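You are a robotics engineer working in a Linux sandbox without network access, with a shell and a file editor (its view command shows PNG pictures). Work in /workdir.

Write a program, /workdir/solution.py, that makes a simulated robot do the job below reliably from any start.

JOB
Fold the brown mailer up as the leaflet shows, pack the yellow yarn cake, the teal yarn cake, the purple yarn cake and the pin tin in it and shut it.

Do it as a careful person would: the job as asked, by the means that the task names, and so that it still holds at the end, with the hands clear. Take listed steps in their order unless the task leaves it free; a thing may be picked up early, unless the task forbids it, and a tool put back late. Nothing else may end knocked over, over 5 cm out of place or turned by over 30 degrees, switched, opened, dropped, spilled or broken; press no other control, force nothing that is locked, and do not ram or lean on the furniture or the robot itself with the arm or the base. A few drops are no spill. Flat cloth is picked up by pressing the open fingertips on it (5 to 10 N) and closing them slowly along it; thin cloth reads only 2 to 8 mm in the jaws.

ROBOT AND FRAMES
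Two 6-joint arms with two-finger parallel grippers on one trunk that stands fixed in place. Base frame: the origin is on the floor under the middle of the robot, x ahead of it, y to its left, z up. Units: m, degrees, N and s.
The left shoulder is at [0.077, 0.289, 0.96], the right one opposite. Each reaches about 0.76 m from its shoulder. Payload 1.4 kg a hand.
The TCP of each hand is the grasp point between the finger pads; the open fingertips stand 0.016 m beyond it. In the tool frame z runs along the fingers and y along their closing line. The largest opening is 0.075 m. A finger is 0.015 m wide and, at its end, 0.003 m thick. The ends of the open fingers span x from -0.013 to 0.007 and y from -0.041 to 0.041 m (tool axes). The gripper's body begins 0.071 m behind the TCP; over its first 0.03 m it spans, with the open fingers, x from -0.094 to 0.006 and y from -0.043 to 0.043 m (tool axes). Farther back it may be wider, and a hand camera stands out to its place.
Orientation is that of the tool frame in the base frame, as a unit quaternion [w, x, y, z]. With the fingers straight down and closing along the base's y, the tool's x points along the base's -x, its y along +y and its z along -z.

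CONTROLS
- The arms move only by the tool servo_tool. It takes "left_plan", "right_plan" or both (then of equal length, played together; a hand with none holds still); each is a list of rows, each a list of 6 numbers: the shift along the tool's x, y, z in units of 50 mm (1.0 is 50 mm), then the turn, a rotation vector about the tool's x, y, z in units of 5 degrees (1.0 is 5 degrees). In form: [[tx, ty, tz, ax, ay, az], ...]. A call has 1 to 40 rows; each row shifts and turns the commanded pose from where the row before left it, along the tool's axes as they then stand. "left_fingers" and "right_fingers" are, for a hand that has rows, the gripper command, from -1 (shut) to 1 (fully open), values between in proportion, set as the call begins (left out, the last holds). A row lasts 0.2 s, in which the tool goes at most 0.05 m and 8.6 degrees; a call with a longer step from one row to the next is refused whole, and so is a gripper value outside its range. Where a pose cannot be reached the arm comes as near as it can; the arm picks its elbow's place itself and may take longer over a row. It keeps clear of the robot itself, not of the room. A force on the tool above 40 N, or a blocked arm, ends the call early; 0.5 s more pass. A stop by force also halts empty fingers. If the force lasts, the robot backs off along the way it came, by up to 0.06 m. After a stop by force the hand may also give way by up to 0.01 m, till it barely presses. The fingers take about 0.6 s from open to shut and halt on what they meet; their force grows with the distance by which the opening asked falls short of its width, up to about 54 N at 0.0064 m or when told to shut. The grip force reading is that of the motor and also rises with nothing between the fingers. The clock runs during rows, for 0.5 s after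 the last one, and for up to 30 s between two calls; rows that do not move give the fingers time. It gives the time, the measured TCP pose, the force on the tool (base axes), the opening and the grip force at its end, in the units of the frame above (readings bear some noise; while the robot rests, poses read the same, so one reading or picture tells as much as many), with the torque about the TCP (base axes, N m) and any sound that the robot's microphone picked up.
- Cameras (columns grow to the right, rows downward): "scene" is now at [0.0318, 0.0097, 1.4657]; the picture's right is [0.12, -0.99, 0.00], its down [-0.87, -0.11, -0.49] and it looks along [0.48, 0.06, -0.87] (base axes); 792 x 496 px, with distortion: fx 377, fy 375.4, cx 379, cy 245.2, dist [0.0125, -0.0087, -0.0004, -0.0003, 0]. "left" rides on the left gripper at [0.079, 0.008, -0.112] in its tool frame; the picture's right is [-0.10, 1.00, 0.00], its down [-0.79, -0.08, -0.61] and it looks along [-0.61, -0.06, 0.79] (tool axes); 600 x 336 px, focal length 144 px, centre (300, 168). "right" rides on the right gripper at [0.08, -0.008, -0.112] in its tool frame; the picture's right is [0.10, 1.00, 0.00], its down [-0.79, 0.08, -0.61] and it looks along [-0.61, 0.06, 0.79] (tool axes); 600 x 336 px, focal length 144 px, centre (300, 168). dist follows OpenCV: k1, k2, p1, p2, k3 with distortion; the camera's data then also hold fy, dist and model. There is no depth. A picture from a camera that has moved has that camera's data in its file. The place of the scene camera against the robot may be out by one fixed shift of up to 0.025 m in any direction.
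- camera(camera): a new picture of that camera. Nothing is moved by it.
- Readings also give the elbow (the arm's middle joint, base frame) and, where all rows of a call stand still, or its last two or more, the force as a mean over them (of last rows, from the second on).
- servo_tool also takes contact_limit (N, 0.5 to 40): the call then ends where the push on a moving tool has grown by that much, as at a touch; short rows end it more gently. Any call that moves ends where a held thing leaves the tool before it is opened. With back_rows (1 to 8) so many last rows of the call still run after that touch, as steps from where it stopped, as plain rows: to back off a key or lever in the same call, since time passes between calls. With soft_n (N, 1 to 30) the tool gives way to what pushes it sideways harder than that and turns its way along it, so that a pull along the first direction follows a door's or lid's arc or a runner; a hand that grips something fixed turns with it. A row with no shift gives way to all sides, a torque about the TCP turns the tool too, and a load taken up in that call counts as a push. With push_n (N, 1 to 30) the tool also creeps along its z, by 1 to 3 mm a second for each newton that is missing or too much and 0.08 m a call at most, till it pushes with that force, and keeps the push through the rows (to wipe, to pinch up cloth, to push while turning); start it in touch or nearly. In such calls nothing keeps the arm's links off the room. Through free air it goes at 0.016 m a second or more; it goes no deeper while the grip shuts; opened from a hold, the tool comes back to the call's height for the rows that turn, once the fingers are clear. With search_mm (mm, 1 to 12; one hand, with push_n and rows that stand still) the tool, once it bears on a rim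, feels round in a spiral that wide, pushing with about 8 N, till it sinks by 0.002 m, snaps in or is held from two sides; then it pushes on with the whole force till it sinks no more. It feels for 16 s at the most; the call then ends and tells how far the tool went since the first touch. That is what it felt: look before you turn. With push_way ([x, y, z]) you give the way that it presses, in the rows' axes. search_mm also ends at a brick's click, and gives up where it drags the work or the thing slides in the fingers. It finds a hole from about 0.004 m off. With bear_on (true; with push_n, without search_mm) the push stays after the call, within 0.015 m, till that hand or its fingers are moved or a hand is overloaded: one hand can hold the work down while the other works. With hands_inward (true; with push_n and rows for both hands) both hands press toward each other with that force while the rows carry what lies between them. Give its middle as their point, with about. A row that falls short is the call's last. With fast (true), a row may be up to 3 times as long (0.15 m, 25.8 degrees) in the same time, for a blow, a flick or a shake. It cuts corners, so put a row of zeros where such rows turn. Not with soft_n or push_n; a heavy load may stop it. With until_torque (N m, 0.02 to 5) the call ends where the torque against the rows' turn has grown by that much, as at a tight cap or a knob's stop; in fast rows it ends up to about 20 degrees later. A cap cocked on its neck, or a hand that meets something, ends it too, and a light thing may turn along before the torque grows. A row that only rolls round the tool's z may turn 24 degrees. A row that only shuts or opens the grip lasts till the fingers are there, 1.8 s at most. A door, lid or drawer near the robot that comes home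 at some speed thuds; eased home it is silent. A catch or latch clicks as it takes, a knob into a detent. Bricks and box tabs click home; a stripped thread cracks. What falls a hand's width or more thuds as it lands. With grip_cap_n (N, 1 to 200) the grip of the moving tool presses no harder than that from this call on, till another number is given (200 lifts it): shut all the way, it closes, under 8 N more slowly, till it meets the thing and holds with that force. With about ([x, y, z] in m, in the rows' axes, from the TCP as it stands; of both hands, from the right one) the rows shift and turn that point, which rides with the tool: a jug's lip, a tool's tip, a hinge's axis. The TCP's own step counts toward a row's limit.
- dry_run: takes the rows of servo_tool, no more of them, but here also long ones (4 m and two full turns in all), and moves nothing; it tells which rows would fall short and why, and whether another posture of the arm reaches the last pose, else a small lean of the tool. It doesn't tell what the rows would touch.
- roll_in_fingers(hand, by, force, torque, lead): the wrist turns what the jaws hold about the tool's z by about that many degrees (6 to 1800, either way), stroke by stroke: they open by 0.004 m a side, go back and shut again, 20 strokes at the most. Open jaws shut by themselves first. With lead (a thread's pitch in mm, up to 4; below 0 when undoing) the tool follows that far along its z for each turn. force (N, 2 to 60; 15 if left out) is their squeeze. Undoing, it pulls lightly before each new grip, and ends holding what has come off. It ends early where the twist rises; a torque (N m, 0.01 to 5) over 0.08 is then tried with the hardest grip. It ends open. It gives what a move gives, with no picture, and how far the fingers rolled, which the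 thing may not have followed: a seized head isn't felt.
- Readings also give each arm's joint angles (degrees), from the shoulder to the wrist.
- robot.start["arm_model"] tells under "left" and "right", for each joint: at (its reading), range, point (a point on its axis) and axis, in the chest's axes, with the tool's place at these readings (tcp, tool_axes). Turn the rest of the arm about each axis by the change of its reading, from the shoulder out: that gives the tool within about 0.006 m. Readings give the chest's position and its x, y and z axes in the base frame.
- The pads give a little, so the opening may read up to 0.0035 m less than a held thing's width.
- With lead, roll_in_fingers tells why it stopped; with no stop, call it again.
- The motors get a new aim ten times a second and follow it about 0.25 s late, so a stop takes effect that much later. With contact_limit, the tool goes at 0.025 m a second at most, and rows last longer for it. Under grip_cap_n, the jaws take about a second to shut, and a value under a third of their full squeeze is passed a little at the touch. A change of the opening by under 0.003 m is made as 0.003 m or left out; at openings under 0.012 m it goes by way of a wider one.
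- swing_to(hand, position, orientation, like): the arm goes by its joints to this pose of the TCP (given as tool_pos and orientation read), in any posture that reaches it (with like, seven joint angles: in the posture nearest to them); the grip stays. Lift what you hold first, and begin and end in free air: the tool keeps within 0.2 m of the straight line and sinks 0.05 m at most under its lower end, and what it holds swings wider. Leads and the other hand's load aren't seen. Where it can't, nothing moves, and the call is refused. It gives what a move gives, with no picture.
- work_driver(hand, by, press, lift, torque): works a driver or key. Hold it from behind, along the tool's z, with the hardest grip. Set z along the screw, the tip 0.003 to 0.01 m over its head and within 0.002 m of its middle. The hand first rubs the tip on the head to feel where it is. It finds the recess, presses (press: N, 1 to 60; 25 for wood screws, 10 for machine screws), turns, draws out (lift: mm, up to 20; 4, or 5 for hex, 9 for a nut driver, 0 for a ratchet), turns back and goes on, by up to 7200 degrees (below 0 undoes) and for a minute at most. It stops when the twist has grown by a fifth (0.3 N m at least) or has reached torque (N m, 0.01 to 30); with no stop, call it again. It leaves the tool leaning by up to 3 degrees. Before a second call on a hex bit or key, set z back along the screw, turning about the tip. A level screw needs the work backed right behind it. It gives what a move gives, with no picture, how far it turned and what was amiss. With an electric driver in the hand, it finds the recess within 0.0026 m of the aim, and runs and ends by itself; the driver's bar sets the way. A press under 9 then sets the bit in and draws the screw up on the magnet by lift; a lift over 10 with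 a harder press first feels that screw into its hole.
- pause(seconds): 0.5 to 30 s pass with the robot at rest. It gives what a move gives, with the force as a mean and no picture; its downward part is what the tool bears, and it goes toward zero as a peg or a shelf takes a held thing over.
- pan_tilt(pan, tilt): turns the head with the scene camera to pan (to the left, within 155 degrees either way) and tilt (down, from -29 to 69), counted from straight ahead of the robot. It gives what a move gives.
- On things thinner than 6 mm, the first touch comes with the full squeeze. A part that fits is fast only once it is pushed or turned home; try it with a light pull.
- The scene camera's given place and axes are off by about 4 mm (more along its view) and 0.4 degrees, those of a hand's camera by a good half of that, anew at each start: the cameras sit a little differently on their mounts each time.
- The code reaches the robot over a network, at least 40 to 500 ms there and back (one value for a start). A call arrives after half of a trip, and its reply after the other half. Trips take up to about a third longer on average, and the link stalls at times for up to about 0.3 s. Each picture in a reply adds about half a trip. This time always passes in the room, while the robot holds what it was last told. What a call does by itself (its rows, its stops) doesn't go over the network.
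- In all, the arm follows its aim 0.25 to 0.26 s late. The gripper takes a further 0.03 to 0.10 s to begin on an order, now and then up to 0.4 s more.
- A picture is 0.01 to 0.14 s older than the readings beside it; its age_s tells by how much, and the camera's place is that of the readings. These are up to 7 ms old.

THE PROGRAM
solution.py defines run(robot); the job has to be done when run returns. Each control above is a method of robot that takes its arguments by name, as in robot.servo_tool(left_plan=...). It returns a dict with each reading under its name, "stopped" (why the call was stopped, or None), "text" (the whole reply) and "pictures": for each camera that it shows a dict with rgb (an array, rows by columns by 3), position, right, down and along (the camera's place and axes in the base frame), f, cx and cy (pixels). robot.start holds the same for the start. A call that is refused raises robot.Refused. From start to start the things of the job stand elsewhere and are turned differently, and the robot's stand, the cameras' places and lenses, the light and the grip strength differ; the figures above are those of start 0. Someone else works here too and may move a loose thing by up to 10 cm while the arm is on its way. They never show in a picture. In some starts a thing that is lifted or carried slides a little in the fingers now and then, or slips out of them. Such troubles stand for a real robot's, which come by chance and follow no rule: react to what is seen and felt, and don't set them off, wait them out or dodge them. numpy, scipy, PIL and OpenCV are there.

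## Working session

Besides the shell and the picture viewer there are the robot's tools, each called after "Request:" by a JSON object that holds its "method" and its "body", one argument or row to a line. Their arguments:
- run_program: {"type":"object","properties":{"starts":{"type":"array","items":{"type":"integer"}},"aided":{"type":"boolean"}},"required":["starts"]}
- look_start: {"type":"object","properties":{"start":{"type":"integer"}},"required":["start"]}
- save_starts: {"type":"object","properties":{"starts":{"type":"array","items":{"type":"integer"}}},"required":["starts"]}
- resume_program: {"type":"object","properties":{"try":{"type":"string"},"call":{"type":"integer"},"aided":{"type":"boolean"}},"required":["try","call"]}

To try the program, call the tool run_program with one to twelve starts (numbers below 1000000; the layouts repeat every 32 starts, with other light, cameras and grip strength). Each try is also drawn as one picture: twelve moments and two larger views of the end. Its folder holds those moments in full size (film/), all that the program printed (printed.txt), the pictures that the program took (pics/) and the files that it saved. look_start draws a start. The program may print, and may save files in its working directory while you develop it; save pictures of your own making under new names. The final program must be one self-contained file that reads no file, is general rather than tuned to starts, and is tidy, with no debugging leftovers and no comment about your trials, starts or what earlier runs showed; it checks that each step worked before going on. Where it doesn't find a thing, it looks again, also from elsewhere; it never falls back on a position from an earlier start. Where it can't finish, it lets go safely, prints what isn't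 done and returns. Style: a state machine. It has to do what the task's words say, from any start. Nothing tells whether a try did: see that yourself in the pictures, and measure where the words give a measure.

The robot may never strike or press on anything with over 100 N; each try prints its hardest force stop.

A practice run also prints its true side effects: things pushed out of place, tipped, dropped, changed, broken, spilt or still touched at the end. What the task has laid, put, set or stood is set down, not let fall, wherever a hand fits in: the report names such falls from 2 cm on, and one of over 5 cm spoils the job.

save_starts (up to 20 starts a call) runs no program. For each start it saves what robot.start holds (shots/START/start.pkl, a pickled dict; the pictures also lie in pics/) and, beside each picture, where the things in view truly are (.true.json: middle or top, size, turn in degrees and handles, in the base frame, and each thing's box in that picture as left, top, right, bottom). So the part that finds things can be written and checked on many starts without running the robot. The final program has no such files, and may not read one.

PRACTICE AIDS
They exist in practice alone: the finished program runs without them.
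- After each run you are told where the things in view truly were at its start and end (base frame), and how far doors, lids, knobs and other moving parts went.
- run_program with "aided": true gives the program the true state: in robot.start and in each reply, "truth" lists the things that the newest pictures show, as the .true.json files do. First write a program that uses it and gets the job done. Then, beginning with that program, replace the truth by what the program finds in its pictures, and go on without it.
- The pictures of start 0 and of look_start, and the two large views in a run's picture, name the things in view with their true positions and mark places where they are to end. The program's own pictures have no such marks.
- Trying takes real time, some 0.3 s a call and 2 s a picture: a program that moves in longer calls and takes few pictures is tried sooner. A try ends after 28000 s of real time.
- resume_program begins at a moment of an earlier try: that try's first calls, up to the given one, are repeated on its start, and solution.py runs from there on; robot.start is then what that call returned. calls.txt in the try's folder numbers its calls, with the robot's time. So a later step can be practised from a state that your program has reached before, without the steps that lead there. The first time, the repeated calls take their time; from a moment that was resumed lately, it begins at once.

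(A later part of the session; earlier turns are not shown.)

```bash
cd /workdir; ls; wc -l src/*.py dev/*.py; cat src/a_base.py
```

```text
dev
pics
runs
shots
solution.py
src
start0
  172 src/a_base.py
  241 src/b_vision.py
  167 src/c_motion.py
   93 src/d_hands.py
   45 src/e_table.py
  212 src/f_fold.py
   71 dev/ck.py
  108 dev/dv.py
   15 dev/geo.py
   15 dev/k0.py
  108 dev/lib.py
  141 dev/model.py
   22 dev/mont.py
   18 dev/rect.py
   15 dev/t1.py
   23 dev/t2.py
   21 dev/t3.py
   40 dev/t4.py
   14 dev/t5.py
   43 dev/t6.py
   12 dev/t7.py
 1596 total
"""Fold the brown mailer as its leaflet shows, pack three yarn cakes and the pin tin, shut it.

Lengths are in millimetres and angles in degrees unless a name says otherwise.  The box frame
has its origin on the table under the middle of the mailer's floor, x towards the lid, y to the left.
"""
import cv2
import numpy as np
from scipy.spatial.transform import Rotation

HANDS = ("left", "right")
SIDE = {"left": 1, "right": -1}
RAD = np.pi / 180
DOWN = np.diag([-1.0, 1.0, -1.0])


class Failure(Exception):
    """A step did not work and could not be made good."""


# ---------------------------------------------------------------- geometry

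def vec(*values):
    return np.array(values, float)


def unit(v):
    return np.asarray(v, float) / np.linalg.norm(v)


def turn(rotvec):
    """Rotation matrix of a rotation vector in degrees."""
    return cv2.Rodrigues(np.asarray(rotvec, float) * RAD)[0]


def rotvec(matrix):
    return Rotation.from_matrix(matrix).as_rotvec() / RAD


def rx(angle):
    return turn((angle, 0, 0))


def ry(angle):
    return turn((0, angle, 0))


def rz(angle):
    return turn((0, 0, angle))


def wrap(angle):
    return (angle + 180) % 360 - 180


def blend(a, b, share):
    """The pose that lies this share of the way from pose a to pose b."""
    return a[0] + (b[0] - a[0]) * share, a[1] @ turn(rotvec(a[1].T @ b[1]) * share)


# ---------------------------------------------------------------- arm kinematics

JOINT_POINTS = vec((60, 300, 960), (80, 300, 960), (80, 300, 1224), (325, 300, 1284),
                   (399, 300, 1323.5), (434.3, 300, 1284), (565.3, 300, 1240))
JOINT_ZERO = vec(0, 0, 90, 0, 90, 0)
JOINT_LOW = vec(-145, -85, 30, -84, 8, -114)
JOINT_HIGH = vec(170, 115, 172, 84, 172, 114)
JOINT_AXES = {s: vec((0, 0, -s), (0, 1, 0), (0, 1, 0), (0, 1, 0), (0, 0, s), (-s, 0, 0)) for s in (1, -1)}
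LINK_WAYS = np.array([unit(JOINT_POINTS[j + 1] - JOINT_POINTS[j]) for j in (1, 2, 3)])
EXACT_ARM = np.zeros(15)
TIP = vec(0, 0, 16)  # the end of the shut fingers in the tool frame


def chain(hand, joints, errors=EXACT_ARM):
    """Tool place, tool axes, joint places and joint axes.

    errors holds the joints' offsets (6), the mount's shift and turn (6) and the links' stretch (3).
    """
    points = JOINT_POINTS.copy()
    points[2:5] += np.cumsum(LINK_WAYS * errors[12:15, None], axis=0)
    points[5:] += points[4] - JOINT_POINTS[4]
    points[:, 1] *= SIDE[hand]
    axes = JOINT_AXES[SIDE[hand]]
    angles = joints + errors[:6] - JOINT_ZERO
    frame = turn(errors[9:12])
    shift = points[0] - frame @ points[0] + errors[6:9]
    places, ways = np.empty((6, 3)), np.empty((6, 3))
    for j in range(6):
        places[j], ways[j] = frame @ points[j] + shift, frame @ axes[j]
        frame = frame @ turn(axes[j] * angles[j])
        shift = places[j] - frame @ points[j]
    return frame @ points[6] + shift, frame @ vec((0, 0, 1), (0, 1, 0), (-1, 0, 0)), places, ways


def jacobian(point, places, ways):
    """Shift (mm) and turn (degrees) of a point on the tool for a degree of each joint."""
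    return np.vstack([np.cross(ways, point - places).T * RAD, ways.T])


def solve_arm(hand, pose, seed=None, errors=EXACT_ARM):
    """Joint angles for a pose of the fingertips, and by how much they miss it (the place counts most)."""
    place, axes = pose
    if seed is None:
        bearing = np.arctan2(SIDE[hand] * place[1] - 300, place[0] - 60) / RAD
        seed = vec(-bearing, 45, 90, 45, 90, 0)
    joints, weight = seed.copy(), vec(1, 1, 1, 0.7, 0.7, 0.7)
    for _ in range(40):
        at, frame, places, ways = chain(hand, joints, errors)
        at = at + frame @ TIP
        miss = np.r_[place - at, rotvec(axes @ frame.T)] * weight
        slope = jacobian(at, places, ways) * weight[:, None]
        pull = slope.T @ miss
        slope[:, ((joints <= JOINT_LOW) & (pull < 0)) | ((joints >= JOINT_HIGH) & (pull > 0))] = 0
        step = np.linalg.solve(slope.T @ slope + 0.002 * np.eye(6), slope.T @ miss)
        if np.abs(step).max() < 0.003:
            break
        joints = np.clip(joints + step * min(1, 20 / np.abs(step).max()), JOINT_LOW, JOINT_HIGH)
    return joints, np.linalg.norm(miss)


# ---------------------------------------------------------------- the mailer

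CARD = 3.0


def build_panels():
    """Each panel of the flat blank: its parent, its crease (point and axis) and its outline."""
    def whole(half):
        return half + [(x, -y) for x, y in half[::-1]]

    table = {
        "floor": (None, (0, 0), (0, 1), whole([(-54, 98.2), (54, 98.2)])),
        "front": ("floor", (-54, 0), (0, 1),
                  whole([(-97.5, 2), (-100, 7.5), (-106.5, 10.5), (-106.5, 95), (-54, 95)])),
        "back": ("floor", (54, 0), (0, -1), whole([(54, 95), (107, 95)])),
        "lid": ("back", (107, 0), (0, -1), whole([(107, 87.2), (211.5, 87.2)])),
        "tuck": ("lid", (211.5, 0), (0, -1), whole([(211.5, 82), (238, 82), (248, 79.3), (255.3, 72), (258, 62)])),
    }
    ear = [(57, 95), (57, 140), (61, 144), (90, 144), (102.5, 122), (105, 95)]
    tabbed = [(51.5, 158.1), (48.5, 208.5), (38, 208.5), (37, 212), (19, 212), (18, 208.5)]
    wing = [(109, 87.2), (111, 97), (120, 109), (135, 122), (155, 131), (191, 131), (205, 87.2)]
    for hand, s in SIDE.items():
        for name, parent, crease, outline in (
                ("outer", "floor", 98.2, [(-54, 98.2), (-54, 151.3), (54, 151.3), (54, 98.2)]),
                ("rim", hand + " outer", 151.3, [(-51.5, 151.3), (-51.5, 158.1), (51.5, 158.1), (51.5, 151.3)]),
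                ("inner", hand + " rim", 158.1, tabbed + [(-x, y) for x, y in tabbed[::-1]]),
                ("front ear", "front", 95, [(-x, y) for x, y in ear]),
                ("back ear", "back", 95, ear),
                ("wing", "lid", 87.2, wing)):
            table[f"{hand} {name}"] = (parent, (0, s * crease), (s, 0), [(x, s * y) for x, y in outline])
    return {name: (parent, vec(*point, CARD / 2), vec(*axis, 0), vec(*outline))
            for name, (parent, point, axis, outline) in table.items()}


PANELS = build_panels()
CREASES = [name for name in PANELS if name != "floor"]


def panel_frames(angles):
    """For each panel, the turn and shift that take it from the flat blank to its folded place."""
    frames = {"floor": (np.eye(3), np.zeros(3))}
    for name in CREASES:
        parent, point, axis, _ = PANELS[name]
        frame, shift = frames[parent]
        fold = frame @ turn(axis * angles.get(name, 0))
        frames[name] = fold, shift + frame @ point - fold @ point
    return frames


def on_panel(angles, name, x, y, z=CARD / 2):
    """Where a point of the flat blank lies in the box frame when the creases stand at these angles."""
    frame, shift = panel_frames(angles)[name]
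    return frame @ vec(x, y, z) + shift
```

```bash
cd /workdir; cat src/c_motion.py src/d_hands.py
```

```text
# ---------------------------------------------------------------- moving the arms

FRICTION = vec(0.42, 0.22, 0.3, 0.72, 0.7, 0.77)       # how far each joint rests behind its command when idle
GEAR_LOSS = 0.15                                       # and how much farther for each degree of strain
WEIGHT = vec(0, 36, 26, 4.3, 4.3, 0)                   # what each joint carries (N)
SAG = vec(0, 0.014, 0.055, 0.05, 0.14, 0)              # the share of it that the motors do not make up for
MOST_STRAIN, MOST_LAG = 15.0, 100.0                    # an arm that lags much more counts as blocked
BACKLASH = vec(0.2, 0.06, 0.02, 0.07, 0.1, 0.06)       # how far each link rests behind its motor
STIFFNESS = vec(80, 80, 80, 10, 10, 10) * 1000 * RAD   # N mm for a degree


def matrix_of(quaternion):
    return Rotation.from_quat(np.roll(quaternion, -1)).as_matrix()


def wrench(push=()):
    return np.r_[push, np.zeros(6)][:6]


def friction(hand, joints, strain):
    """For each joint, the dead band about its command and the sag under the arm's weight (degrees)."""
    _, frame, places, ways = chain(hand, joints)
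    levers = jacobian(places[5] + 50 * frame[:, 2], places, ways)[2] / RAD
    levers[1] = 0.6 * levers[1] + 0.4 * jacobian((places[2] + places[3]) / 2, places, ways)[2, 1] / RAD
    carried = WEIGHT * levers / STIFFNESS
    return FRICTION + GEAR_LOSS * np.abs(carried + strain), SAG * carried


class Rig:
    """The robot, driven in true coordinates: it makes up for the arms' errors and their joints' friction."""

    def __init__(self, robot):
        self.robot = robot
        self.belief = Belief()
        self.reading = robot.start
        self.command = {hand: self.read_joints(hand) for hand in HANDS}
        self.way = {hand: np.zeros(6) for hand in HANDS}
        self.strain = {hand: np.zeros(6) for hand in HANDS}
        self.goal = {hand: None for hand in HANDS}
        self.push = {hand: np.zeros(6) for hand in HANDS}

    def read_tool(self, hand):
        return np.array(self.reading[hand + "_tool_pos"]) * 1000, matrix_of(self.reading[hand + "_orientation"])

    def read_joints(self, hand):
        """The joint readings, sharpened with the finer reading of the tool's place."""
        joints = np.delete(np.array(self.reading[hand + "_joint angles"], float), 2)
        at, _, places, ways = chain(hand, joints)
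        slope = jacobian(at, places, ways)[:3]
        return joints + slope.T @ np.linalg.solve(slope @ slope.T + 8 * np.eye(3), self.read_tool(hand)[0] - at)

    def joints(self, hand):
        return self.read_joints(hand) - BACKLASH * self.way[hand]

    def tip(self, hand):
        """The true pose of the point midway between the fingers' ends."""
        place, axes = chain(hand, self.joints(hand), self.belief[hand])[:2]
        return place + axes @ TIP, axes

    def width(self, hand):
        return self.reading[hand + "_width"] * 1000

    def force(self, hand):
        return np.array(self.reading[hand + "_ft_force"])

    def solve(self, hand, pose, seed=None):
        return solve_arm(hand, pose, seed, self.belief[hand])

    def view(self, name):
        view = View(name, self.robot.camera(camera=name)["pictures"][name])
        if name in HANDS:
            view.read_tool, view.joints = self.read_tool(name), self.joints(name)
        return view

    def send(self, commands, openings=None, **options):
        """Play rows of commanded joint angles, as many for each hand."""
        count = len(next(iter(commands.values())))
        poses = {hand: [chain(hand, q)[:2] for q in [self.command[hand], *rows]] for hand, rows in commands.items()}
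        plans, reached = {hand: [] for hand in commands}, {hand: [] for hand in commands}
        for i in range(count):
            parts = max(int(np.ceil(max(np.linalg.norm(p[i + 1][0] - p[i][0]) / 45,
                                        np.linalg.norm(rotvec(p[i][1].T @ p[i + 1][1])) / 8, 1))) for p in poses.values())
            for hand, p in poses.items():
                between = [blend(p[i], p[i + 1], k / parts) for k in range(parts + 1)]
                for a, b in zip(between, between[1:]):
                    plans[hand].append(np.r_[a[1].T @ (b[0] - a[0]) / 50, rotvec(a[1].T @ b[1]) / 5].tolist())
        fingers = {hand + "_fingers": float(np.clip(width / 37.5 - 1, -1, 1)) for hand, width in (openings or {}).items()}
        for first in range(0, len(next(iter(plans.values()))), 40):
            rows = {hand + "_plan": plan[first:first + 40] for hand, plan in plans.items()}
            self.reading = self.robot.servo_tool(**rows, **fingers, **options)
            if self.reading["stopped"] or "out of reach" in self.reading["text"]:
                for hand in commands:
                    self.command[hand] = self.read_joints(hand)
                return False
        for hand, rows in commands.items():
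            self.command[hand] = rows[-1]
        return True

    def lead(self, hand, aims):
        """Commands under which the joints, for all their friction, follow the aims and push as asked."""
        now, way, before, rows = self.joints(hand), self.way[hand], self.strain[hand], []
        for *pose, push in aims:
            joints, miss = self.solve(hand, pose, now)
            if miss > 7:
                raise Failure(f"the {hand} hand cannot reach {np.round(pose[0])}")
            _, _, places, ways = chain(hand, joints)
            slope = jacobian(pose[0], places, ways)
            strain = slope.T @ (push / vec(RAD, RAD, RAD, 1, 1, 1)) / STIFFNESS
            strain /= max(1, np.abs(strain).max() / MOST_STRAIN, np.linalg.norm(slope[:3] @ strain) / MOST_LAG)
            way = np.clip(way + (joints - now + strain - before) / 0.2, -1, 1)
            band, sag = friction(hand, joints, strain)
            rows.append(joints + (BACKLASH + band) * way + sag + strain)
            now, before = joints, strain
        self.way[hand], self.strain[hand] = way, before
        return rows

    def move(self, paths, openings=None, step=12.0, hold=2, least=1, **options):
        """Take the fingertips through aims (as many for each hand), at most step mm to a row.

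        An aim is a place, tool axes and, if the hand is to push there, a force or a wrench.
        """
        aims = {}
        for hand, path in paths.items():
            aims[hand] = [(*(self.goal[hand] or self.tip(hand)), self.push[hand])]
            aims[hand] += [(*aim[:2], wrench(*aim[2:])) for aim in (path if isinstance(path, list) else [path])]
        rows = {hand: [] for hand in aims}
        for pairs in zip(*(zip(path, path[1:]) for path in aims.values())):
            parts = int(np.ceil(max(max(np.linalg.norm(b[0] - a[0]) / step, least,
                                        np.linalg.norm(rotvec(a[1].T @ b[1])) / min(7, step / 2.5)) for a, b in pairs)))
            for hand, (a, b) in zip(aims, pairs):
                rows[hand] += [(*blend(a, b, k), a[2] + (b[2] - a[2]) * k) for k in np.arange(1, parts + 1) / parts]
        commands = {hand: self.lead(hand, rows[hand]) for hand in aims}
        for hand in aims:
            commands[hand] += commands[hand][-1:] * hold
            self.goal[hand], self.push[hand] = rows[hand][-1][:2], rows[hand][-1][2]
        return self.send(commands, openings, **options)

    def load(self, hand):
        """The force with which the fingertips push, from how far the joints have given way."""
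        _, _, places, ways = chain(hand, self.joints(hand))
        band, sag = friction(hand, self.joints(hand), self.strain[hand])
        slope = jacobian(self.tip(hand)[0], places, ways)[:3].T / RAD / (STIFFNESS * band)[:, None]
        strain = (self.command[hand] - self.read_joints(hand) - sag) / band - 0.8 * self.way[hand]
        return np.linalg.lstsq(slope, strain, rcond=None)[0]

    def settle(self, hands, tolerance=1.0, tries=4):
        """Nudge the joints until the fingertips are on their goals."""
        for _ in range(tries):
            commands = {}
            for hand in hands:
                place, axes = self.tip(hand)
                miss = np.r_[self.goal[hand][0] - place, rotvec(self.goal[hand][1] @ axes.T)]
                if np.linalg.norm(miss[:3]) < tolerance:
                    continue
                slope = jacobian(place, *chain(hand, self.joints(hand))[2:]) * vec(1, 1, 1, .3, .3, .3)[:, None]
                miss[3:] *= 0.3
                step = np.linalg.solve(slope.T @ slope + 0.02 * np.eye(6), slope.T @ miss)
                way = np.clip(self.way[hand] + step / 0.1, -1, 1)
                band = friction(hand, self.joints(hand), self.strain[hand])[0]
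                command = self.command[hand] + step + (band + BACKLASH) * (way - self.way[hand]) * 0.9
                commands[hand], self.way[hand] = [command] * 2, way
            if not commands:
                return True
            self.send(commands)
        return False


# ---------------------------------------------------------------- handling card

UP = vec(0, 0, 1)


def stance(hand, lean=0, toward=0, heading=0):
    """Tool axes in the box frame.

    The hand leans towards the robot (toward = 0) or its own side (90).  The fingers close from left
    to right (heading = 0) or from front to back (90, their broad side turned to the other hand).
    """
    mirror = np.diag([1.0, -SIDE[hand], 1.0])
    return mirror @ rz(toward) @ ry(-lean) @ rz(heading - toward) @ mirror @ DOWN


def sided(hand, x, y, z):
    """A point or direction in the box frame, its y counted towards the hand's own side."""
    return vec(x, SIDE[hand] * y, z)


def touching(point, normal, axes, opening=0, finger=None):
    """The pose in which a fingertip just touches a surface at this point.

    Of open fingers it is the one that lies in the direction given as finger.
    """
    x, y, _ = axes.T @ normal
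    if finger is None:
        return point + normal * (6.5 * abs(x) + 3 * abs(y)), axes
    closing = axes[:, 1] * np.sign(axes[:, 1] @ finger)
    return point + normal * (6.5 * abs(x) + 1.5 * abs(y)) - closing * (opening / 2 + 1.5), axes


def placed(rig, aims):
    """Aims in the box frame, turned into the base frame."""
    origin, frame = rig.belief.box()
    return [(origin + frame @ place, frame @ axes, (wrench(*push).reshape(2, 3) @ frame.T).ravel())
            for place, axes, *push in (aims if isinstance(aims, list) else [aims])]


def work(rig, hand, aims, opening=None, **options):
    """Move one hand through aims given in the box frame."""
    return rig.move({hand: placed(rig, aims)}, None if opening is None else {hand: opening}, **options)


def spring(stiffness, angle, rest=0):
    """The torque (N mm) with which a crease resists at this angle: it yields beyond some ten degrees."""
    return stiffness * max(0, min(angle - rest, 0.42 * angle + 6))


def above(pose, height):
    return pose[0] + UP * height, pose[1]


def hold_down(rig, hand, x, y, axes, force=18):
    """Pin the card to the table with the shut fingertips."""
    pose = touching(sided(hand, x, y, CARD), UP, axes)
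    work(rig, hand, above(pose, 25), 0, step=30)
    work(rig, hand, above(pose, 1), step=8, hold=1)
    work(rig, hand, (*pose, -force * UP), least=4)
    return pose


def pry(rig, hand, crease, outward, length, axes, tilt=30):
    """Raise a flat flap a little: one finger pins the card behind its crease, the other levers its edge up.

    Tells whether the edge stayed on the finger.
    """
    hinge, span = np.cross(outward, UP), length + 14
    level, wide = -132 / span, min(75, span + 8)
    corner = UP * 6.5 * abs(axes[2, 0])
    closing = axes[:, 1] * np.sign(axes[:, 1] @ outward)

    def aim(height, angle, opening, down=0, inward=0, share=0):
        lever, behind = turn(hinge * angle), 16 if opening > span else 14
        place = crease + UP * (CARD + height) - outward * behind + lever @ (corner + closing * opening / 2)
        return place, lever @ axes, np.r_[-down * UP - inward * outward, np.cross(outward * span * share / 2, down * UP)]

    work(rig, hand, aim(30, level, wide), wide, step=30)
    work(rig, hand, aim(6, level, wide), step=8)
    rig.settle([hand], 1, 3)
    work(rig, hand, [aim(0, level, wide, 4), aim(0, level, wide, 7)], step=3)
    press = 22 if length > 45 else 13
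    work(rig, hand, aim(0, level, span, press, 2.5, 0.6), 0, least=4, hold=6, grip_cap_n=1 + 0.3 * press)
    print('  w', round(rig.width(hand)-length, 1), rig.load(hand), end=' ')
    if rig.width(hand) > length - 3:
        work(rig, hand, aim(0, level + 2, span, press, 2.5, 1), least=3, hold=0)
        work(rig, hand, aim(0, tilt, span, press, 2.5, 1), step=10, hold=6)
    held = rig.width(hand)
    print(round(held-length, 1), rig.load(hand), rig.reading[hand+'_finger_force'], end=' ')
    work(rig, hand, aim(25, tilt - 5, span), held + 4, step=10, grip_cap_n=200)
    return held > length - 8
```

```bash
cd /workdir; cat src/f_fold.py src/e_table.py
```

```text
# ---------------------------------------------------------------- folding

OTHER = {"left": "right", "right": "left"}
STOP = 140        # a crease goes no farther, and from there it springs back to about square
STANDING = 84
STIFF = {"front": 3.1, "back": 3.1, "lid": 2.8, "tuck": 2.6, "outer": 1.7, "ear": 0.8, "wing": 1.6}


def bend(angles, name, angle, x, y, axes, rest=0, extra=0, opening=0, finger=None):
    """The aim at which a fingertip, on the outside of a panel at (x, y), holds its crease at this angle."""
    frame, shift = panel_frames({**angles, name: angle})[name]
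    _, point, axis, _ = PANELS[name]
    radius = np.linalg.norm(np.cross(vec(x, y, CARD / 2) - point, axis))
    force = spring(STIFF[name.split()[-1]], angle, rest) / radius + extra
    return *touching(frame @ vec(x, y, 0) + shift, -frame[:, 2], axes, opening, finger), force * frame[:, 2]


def lag(rig, hand, aim):
    """How far the fingertips stay short of an aim, along its push."""
    place, _, push = placed(rig, aim)[0]
    return (place - rig.tip(hand)[0]) @ unit(push[:3])


def crease_hard(rig, hand, aim, seconds=6):
    """Keep a crease at its stop till it has set; tells whether the fingertips really bear on it."""
    work(rig, hand, aim, least=3, hold=int(seconds * 5))
    print('  lag', round(lag(rig, hand, aim), 1), rig.load(hand))
    return abs(lag(rig, hand, aim)) < 9


def lift_off(rig, hand, distance=70):
    """Take the push off and draw the fingers back the way they point."""
    place, axes = rig.goal[hand]
    rig.move({hand: [(place, axes), (place + UP * 8, axes), (place + unit(UP - axes[:, 2]) * distance, axes)]},
             step=15, least=2, hold=0)


def park(rig, *hands):
    rig.move({hand: (vec(280, 330 * SIDE[hand], 940), DOWN) for hand in hands}, step=40)


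def pry_flap(rig, name, least):
    hand = "left" if name.startswith("left") else "right"
    crease, outward, length, axes, tilt = {
        "front": ((-54, 35, 0), (-1, 0, 0), 52.5, stance(hand, 8, 90, 90), 40),
        "wing": ((168, 87.2, 0), (0, 1, 0), 43.8, stance(hand, 30), 30),
        "inner": ((0, 158.1, 0), (0, 1, 0), 50.4, stance(hand), 42)}[name.split()[-1]]
    for _ in range(4):
        print(pry(rig, hand, sided(hand, *crease), sided(hand, *outward), length, axes, tilt), end=' ')
        A(rig, name, hand);rig.view('scene');relocate(rig)
        if rig.robot.ang[name] > least:
            return


def pry_flaps(rig):
    for name, least in (("front", 24), ("right wing", 9), ("right inner", 9), ("left inner", 9)):
        pry_flap(rig, name, least)
        if "inner" in name:
            park(rig, name.split()[0])


def raise_back(rig):
    hand, scoop = "right", stance("right", 62, 75, -15)

    def under(x, y, z):
        return touching(sided(hand, x, y, z), UP, scoop, 72, -UP)

    def lifted(angle, radius, y=64):
        return bend({}, "back", angle, 54 + radius, -y, ry(-min(0.5 * angle, 40)) @ scoop, opening=72, finger=-UP)

    def pushed(angle, radius=46, y=68, toward=90, extra=0):
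        return bend({}, "back", angle, 54 + radius, -y, stance(hand, 52, toward, toward - 90), 50, extra)

    work(rig, hand, under(150, 165, 40), 72, step=30)
    hold_down(rig, "left", -25, 30, stance("left", 42, 0, 90))
    work(rig, hand, under(150, 143, 0.5), step=10)
    work(rig, hand, [under(150, 110, 0.5), (*under(148, 64, 1.5), sided(hand, 0, -1.5, 0))], step=6)
    work(rig, hand, [lifted(angle, radius) for angle, radius in ((10, 92), (25, 85), (40, 78), (57, 70), (75, 65),
                                                                 (90, 62), (105, 62))], step=8, hold=10)
    print('  lag', lag(rig, hand, lifted(105, 62)), rig.load(hand))
    work(rig, hand, [lifted(75, 65), lifted(50, 70)[:2], lifted(35, 80)[:2], lifted(35, 80, 150)[:2]], step=12)
    work(rig, hand, pushed(6, 95, 160, 80), 0, step=12)
    work(rig, hand, [pushed(6, 95, toward=80), pushed(30, 65), pushed(55, 52)] +
         [pushed(angle) for angle in (75, 90, 105, 120, STOP)], step=10)
    crease_hard(rig, hand, pushed(STOP, extra=3))
    work(rig, hand, [pushed(120), pushed(100)[:2], pushed(65)[:2], pushed(55, 60, 170)[:2]], step=12)
    lift_off(rig, hand)
    lift_off(rig, "left")
    park(rig, *HANDS)


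def swing_front(rig, rest):
    """Pinch the front wall and turn it about its crease, as far as the raised lid leaves room for the hand."""
    hand, first = "right", max(60, rest + 10)
    inward, up = ry(first) @ UP, ry(first) @ vec(-1, 0, 0)
    edge = on_panel({"front": rest}, "front", -106.5, -58)
    depth = min(22, (edge[2] - 11) / up[2])
    across = depth * np.tan((first - rest) * RAD)

    def gripping(angle):
        return on_panel({"front": angle}, "front", depth - 106.5, -58), ry(angle - 90) @ stance(hand, 35, 90, 90)

    around, axes = edge + inward * (across / 2 + 3) - up * depth, gripping(first)[1]
    work(rig, hand, (around - axes[:, 2] * 55, axes), across + 24, step=30)
    work(rig, hand, (around, axes), step=8)
    rig.settle([hand], 2, 2)
    br(rig,hand,'around');A(rig,'',hand)
    work(rig, hand, gripping(first), 0, least=4, hold=4, grip_cap_n=30)
    held = rig.width(hand)
    br(rig,hand,'shut');A(rig,'',hand)
    work(rig, hand, [(*gripping(angle), -UP) for angle in (80, 95, 108)], step=15, hold=20)
    br(rig,hand,'110');A(rig,'',hand)
    work(rig, hand, [gripping(angle) for angle in (90, 65)], step=15, hold=0)
    work(rig, hand, gripping(63), 24, grip_cap_n=200)
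    lift_off(rig, hand)
    return held


def crease_front(rig):
    hand = "right"

    def pushed(angle, extra=0):
        return bend({}, "front", angle, -54 - 42, -32, stance(hand, 45, np.interp(angle, (60, 100), (55, 90)), 90), 55, extra)

    work(rig, hand, above(pushed(38), 50), 0, step=30)
    hold_down(rig, "left", 10, 25, stance("left", 42, 90, 90))
    work(rig, hand, pushed(38), step=10)
    work(rig, hand, [pushed(angle) for angle in (60, 80, 100, 120, STOP)], step=8)
    crease_hard(rig, hand, pushed(STOP, extra=3))
    work(rig, hand, [pushed(120), pushed(100)[:2], pushed(72)[:2]], step=12)
    lift_off(rig, hand)
    lift_off(rig, "left")
    park(rig, *HANDS)


EAR_STANCES = {"front": (vec(38, 55, 90), vec(48, 100, 90)), "back": (vec(56, 100, 10), vec(53, 55, -35))}


EAR_PATH = ((-28, 34), (0, 34), (30, 34), (60, 34), (90, 32), (112, 28), (134, 23), (115, 19), (95, 15), (62, 15))


def ear_aims(hand, wall, walls):
    """The fingertips slide down the ear as they fold it, so that their drag keeps its wall from leaning out."""
    first, last = EAR_STANCES[wall]
    aims = []
    for angle, height in EAR_PATH:
        axes = stance(hand, *first + (last - first) * np.clip(angle / 90, 0, 1))
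        x = (54 + height) * (1 if wall == "back" else -1)
        aims.append(bend(walls, f"{hand} {wall} ear", angle, x, SIDE[hand] * 133, axes, rest=0 if len(aims) < 7 else 80))
    return aims


def fold_ear(rig, hand, wall, walls):
    aims = ear_aims(hand, wall, walls)
    work(rig, hand, [(aims[0][0] - aims[0][1][:, 2] * 50, aims[0][1]), aims[0]], 0, step=25)
    work(rig, hand, aims[1:7], step=8, hold=0)
    A(rig,'ear',hand)
    crease_hard(rig, hand, aims[6], 5)
    work(rig, hand, aims[7:], step=8)
    lift_off(rig, hand)


def rolled(hand, outer, roll):
    """The creases of a side: the outer wall's, and the two at its top, which share the roll."""
    return {hand + " outer": outer, hand + " rim": roll / 2, hand + " inner": roll / 2}


def side_aim(hand, outer, roll, radius, tilt, lean, opening, finger, force=0.8):
    """The aim at which one fingertip holds the side so far rolled up, bearing on its inner wall."""
    frame, shift = panel_frames(rolled(hand, outer, roll))[hand + " inner"]
    axes = rx(-SIDE[hand] * tilt) @ stance(hand, lean)
    place = frame @ sided(hand, -8, 158.1 + radius, 0) + shift
    return *touching(place, -frame[:, 2], axes, opening, sided(hand, 0, finger, 0)), force * frame[:, 2]


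def raise_side_path(hand):
    scoop = rx(-SIDE[hand] * 62) @ stance(hand, 18)
    under = [touching(sided(hand, -8, y, z), UP, scoop, 60, -UP) for y, z in ((228, 40), (222, 1.5), (190, 1.5))]
    rising = [side_aim(hand, outer, roll, 30, 62, lean, 60, 1)
              for outer, roll, lean in ((10, 22, 18), (25, 28, 18), (45, 36, 20), (68, 46, 24), (88, 60, 28), (88, 90, 28))]
    leaving = [side_aim(hand, outer, roll, 30, 62, 28, 60, 1, 0) for outer, roll in ((80, 60), (55, 42), (38, 36))]
    return under, rising, leaving


ROLL = [  # outer wall, roll, the hand's tilt, its opening
    [(38, 34, 50, 48), (55, 44, 48, 48), (75, 56, 42, 48), (88, 70, 32, 48), (88, 92, 22, 48)],
    [(88, 112, 15, 45)], [(88, 130, 8, 40)], [(89, 148, 3, 31)], [(90, 163, 0, 22)]]


def roll_side_path(hand):
    return [[side_aim(hand, outer, roll, 37, tilt, 30, opening, -1, 1.2) for outer, roll, tilt, opening in stage] for stage in ROLL]


def hold_back_ear(rig, hand, angles):
    """Pinch a folded back ear and press it down on the floor: that stands the back wall upright."""
    name = hand + " back ear"

    def gripping(back, ear):
        frame, shift = panel_frames({"back": back, name: ear})[name]
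        square = panel_frames({"back": 90, name: 90})[name][0]
        return frame @ sided(hand, 54 + 24, 95 + 30, CARD / 2) + shift, frame @ square.T @ stance(hand, 34)

    first = gripping(angles["back"], angles[name])
    work(rig, hand, above(first, 60), 30, step=30)
    work(rig, hand, first, step=10)
    rig.settle([hand], 2, 2)
    work(rig, hand, first, 0, hold=5, grip_cap_n=20)
    br(rig,hand,'pinch');A(rig,'',hand)
    work(rig, hand, [gripping(angles["back"], 90), (*gripping(92, 90), -2 * UP), (*gripping(92, 90), -7 * UP)], step=6, least=2)
    br(rig,hand,'down');A(rig,'',hand)


# ---------------------------------------------------------------- making room

def upright(rig, hand, places, heading=0):
    """The most upright tool axes in which the hand reaches all these places with ease."""
    for lean in range(0, 46, 5):
        axes = rz(heading) @ ry(-lean) @ DOWN
        arms = [rig.solve(hand, (place, axes)) for place in places]
        if all(miss < 1 and joints[2] > 45 for joints, miss in arms):
            return axes
    return None


def carry(rig, hand, source, target, height=10):
    axes = upright(rig, hand, [source + UP * 8, target + UP * 8, source + UP * 60, target + UP * 60])
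    rig.move({hand: (source + UP * 70, axes)}, {hand: 72}, step=30)
    rig.move({hand: (source + UP * 9, axes)}, step=10)
    rig.move({hand: (source + UP * 9, axes)}, {hand: 0}, hold=6, grip_cap_n=6)
    width = rig.width(hand)
    rig.move({hand: [(source + UP * (9 + height), axes), (target + UP * (9 + height), axes)]}, step=20)
    rig.move({hand: (target + UP * 8, axes)}, step=5)
    rig.move({hand: (target + UP * 8, axes)}, {hand: 60}, hold=3)
    rig.move({hand: (target + UP * 70, axes)}, step=20, grip_cap_n=200)
    return width


def slide(rig, grips, target):
    """Press both hands on the flat blank at these points of it, and take it to the target (x, y, yaw)."""
    start, table = rig.belief["box"].copy(), rig.belief["table"][0]
    poses = [start + (target - start) * share for share in np.linspace(0, 1, 5)]
    paths = {}
    for hand, grip in grips.items():
        places = [vec(x, y, table + CARD) + rz(yaw) @ vec(*grip, 0) for x, y, yaw in poses]
        axes = upright(rig, hand, places)
        paths[hand] = [touching(place, UP, axes) for place in places]
    press, drag = -7 * UP, dict.fromkeys(HANDS, 5.0)
    rig.move({hand: above(paths[hand][0], 40) for hand in HANDS}, dict.fromkeys(HANDS, 0), step=30)
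    rig.move({hand: [above(paths[hand][0], 1), (*paths[hand][0], press)] for hand in HANDS}, step=10, least=3, hold=0)
    for i in range(1, len(poses)):
        ways = {hand: unit(paths[hand][i][0] - paths[hand][i - 1][0]) for hand in HANDS}
        rig.move({hand: (*paths[hand][i], press + drag[hand] * ways[hand]) for hand in HANDS}, step=10, least=2, hold=0)
        for hand in HANDS:
            drag[hand] = np.clip(drag[hand] + (rig.goal[hand][0] - rig.tip(hand)[0]) @ ways[hand] / 8, 1, 12)
    rig.move({hand: [rig.tip(hand), above(rig.tip(hand), 60)] for hand in HANDS}, step=20, least=2, hold=0)
```

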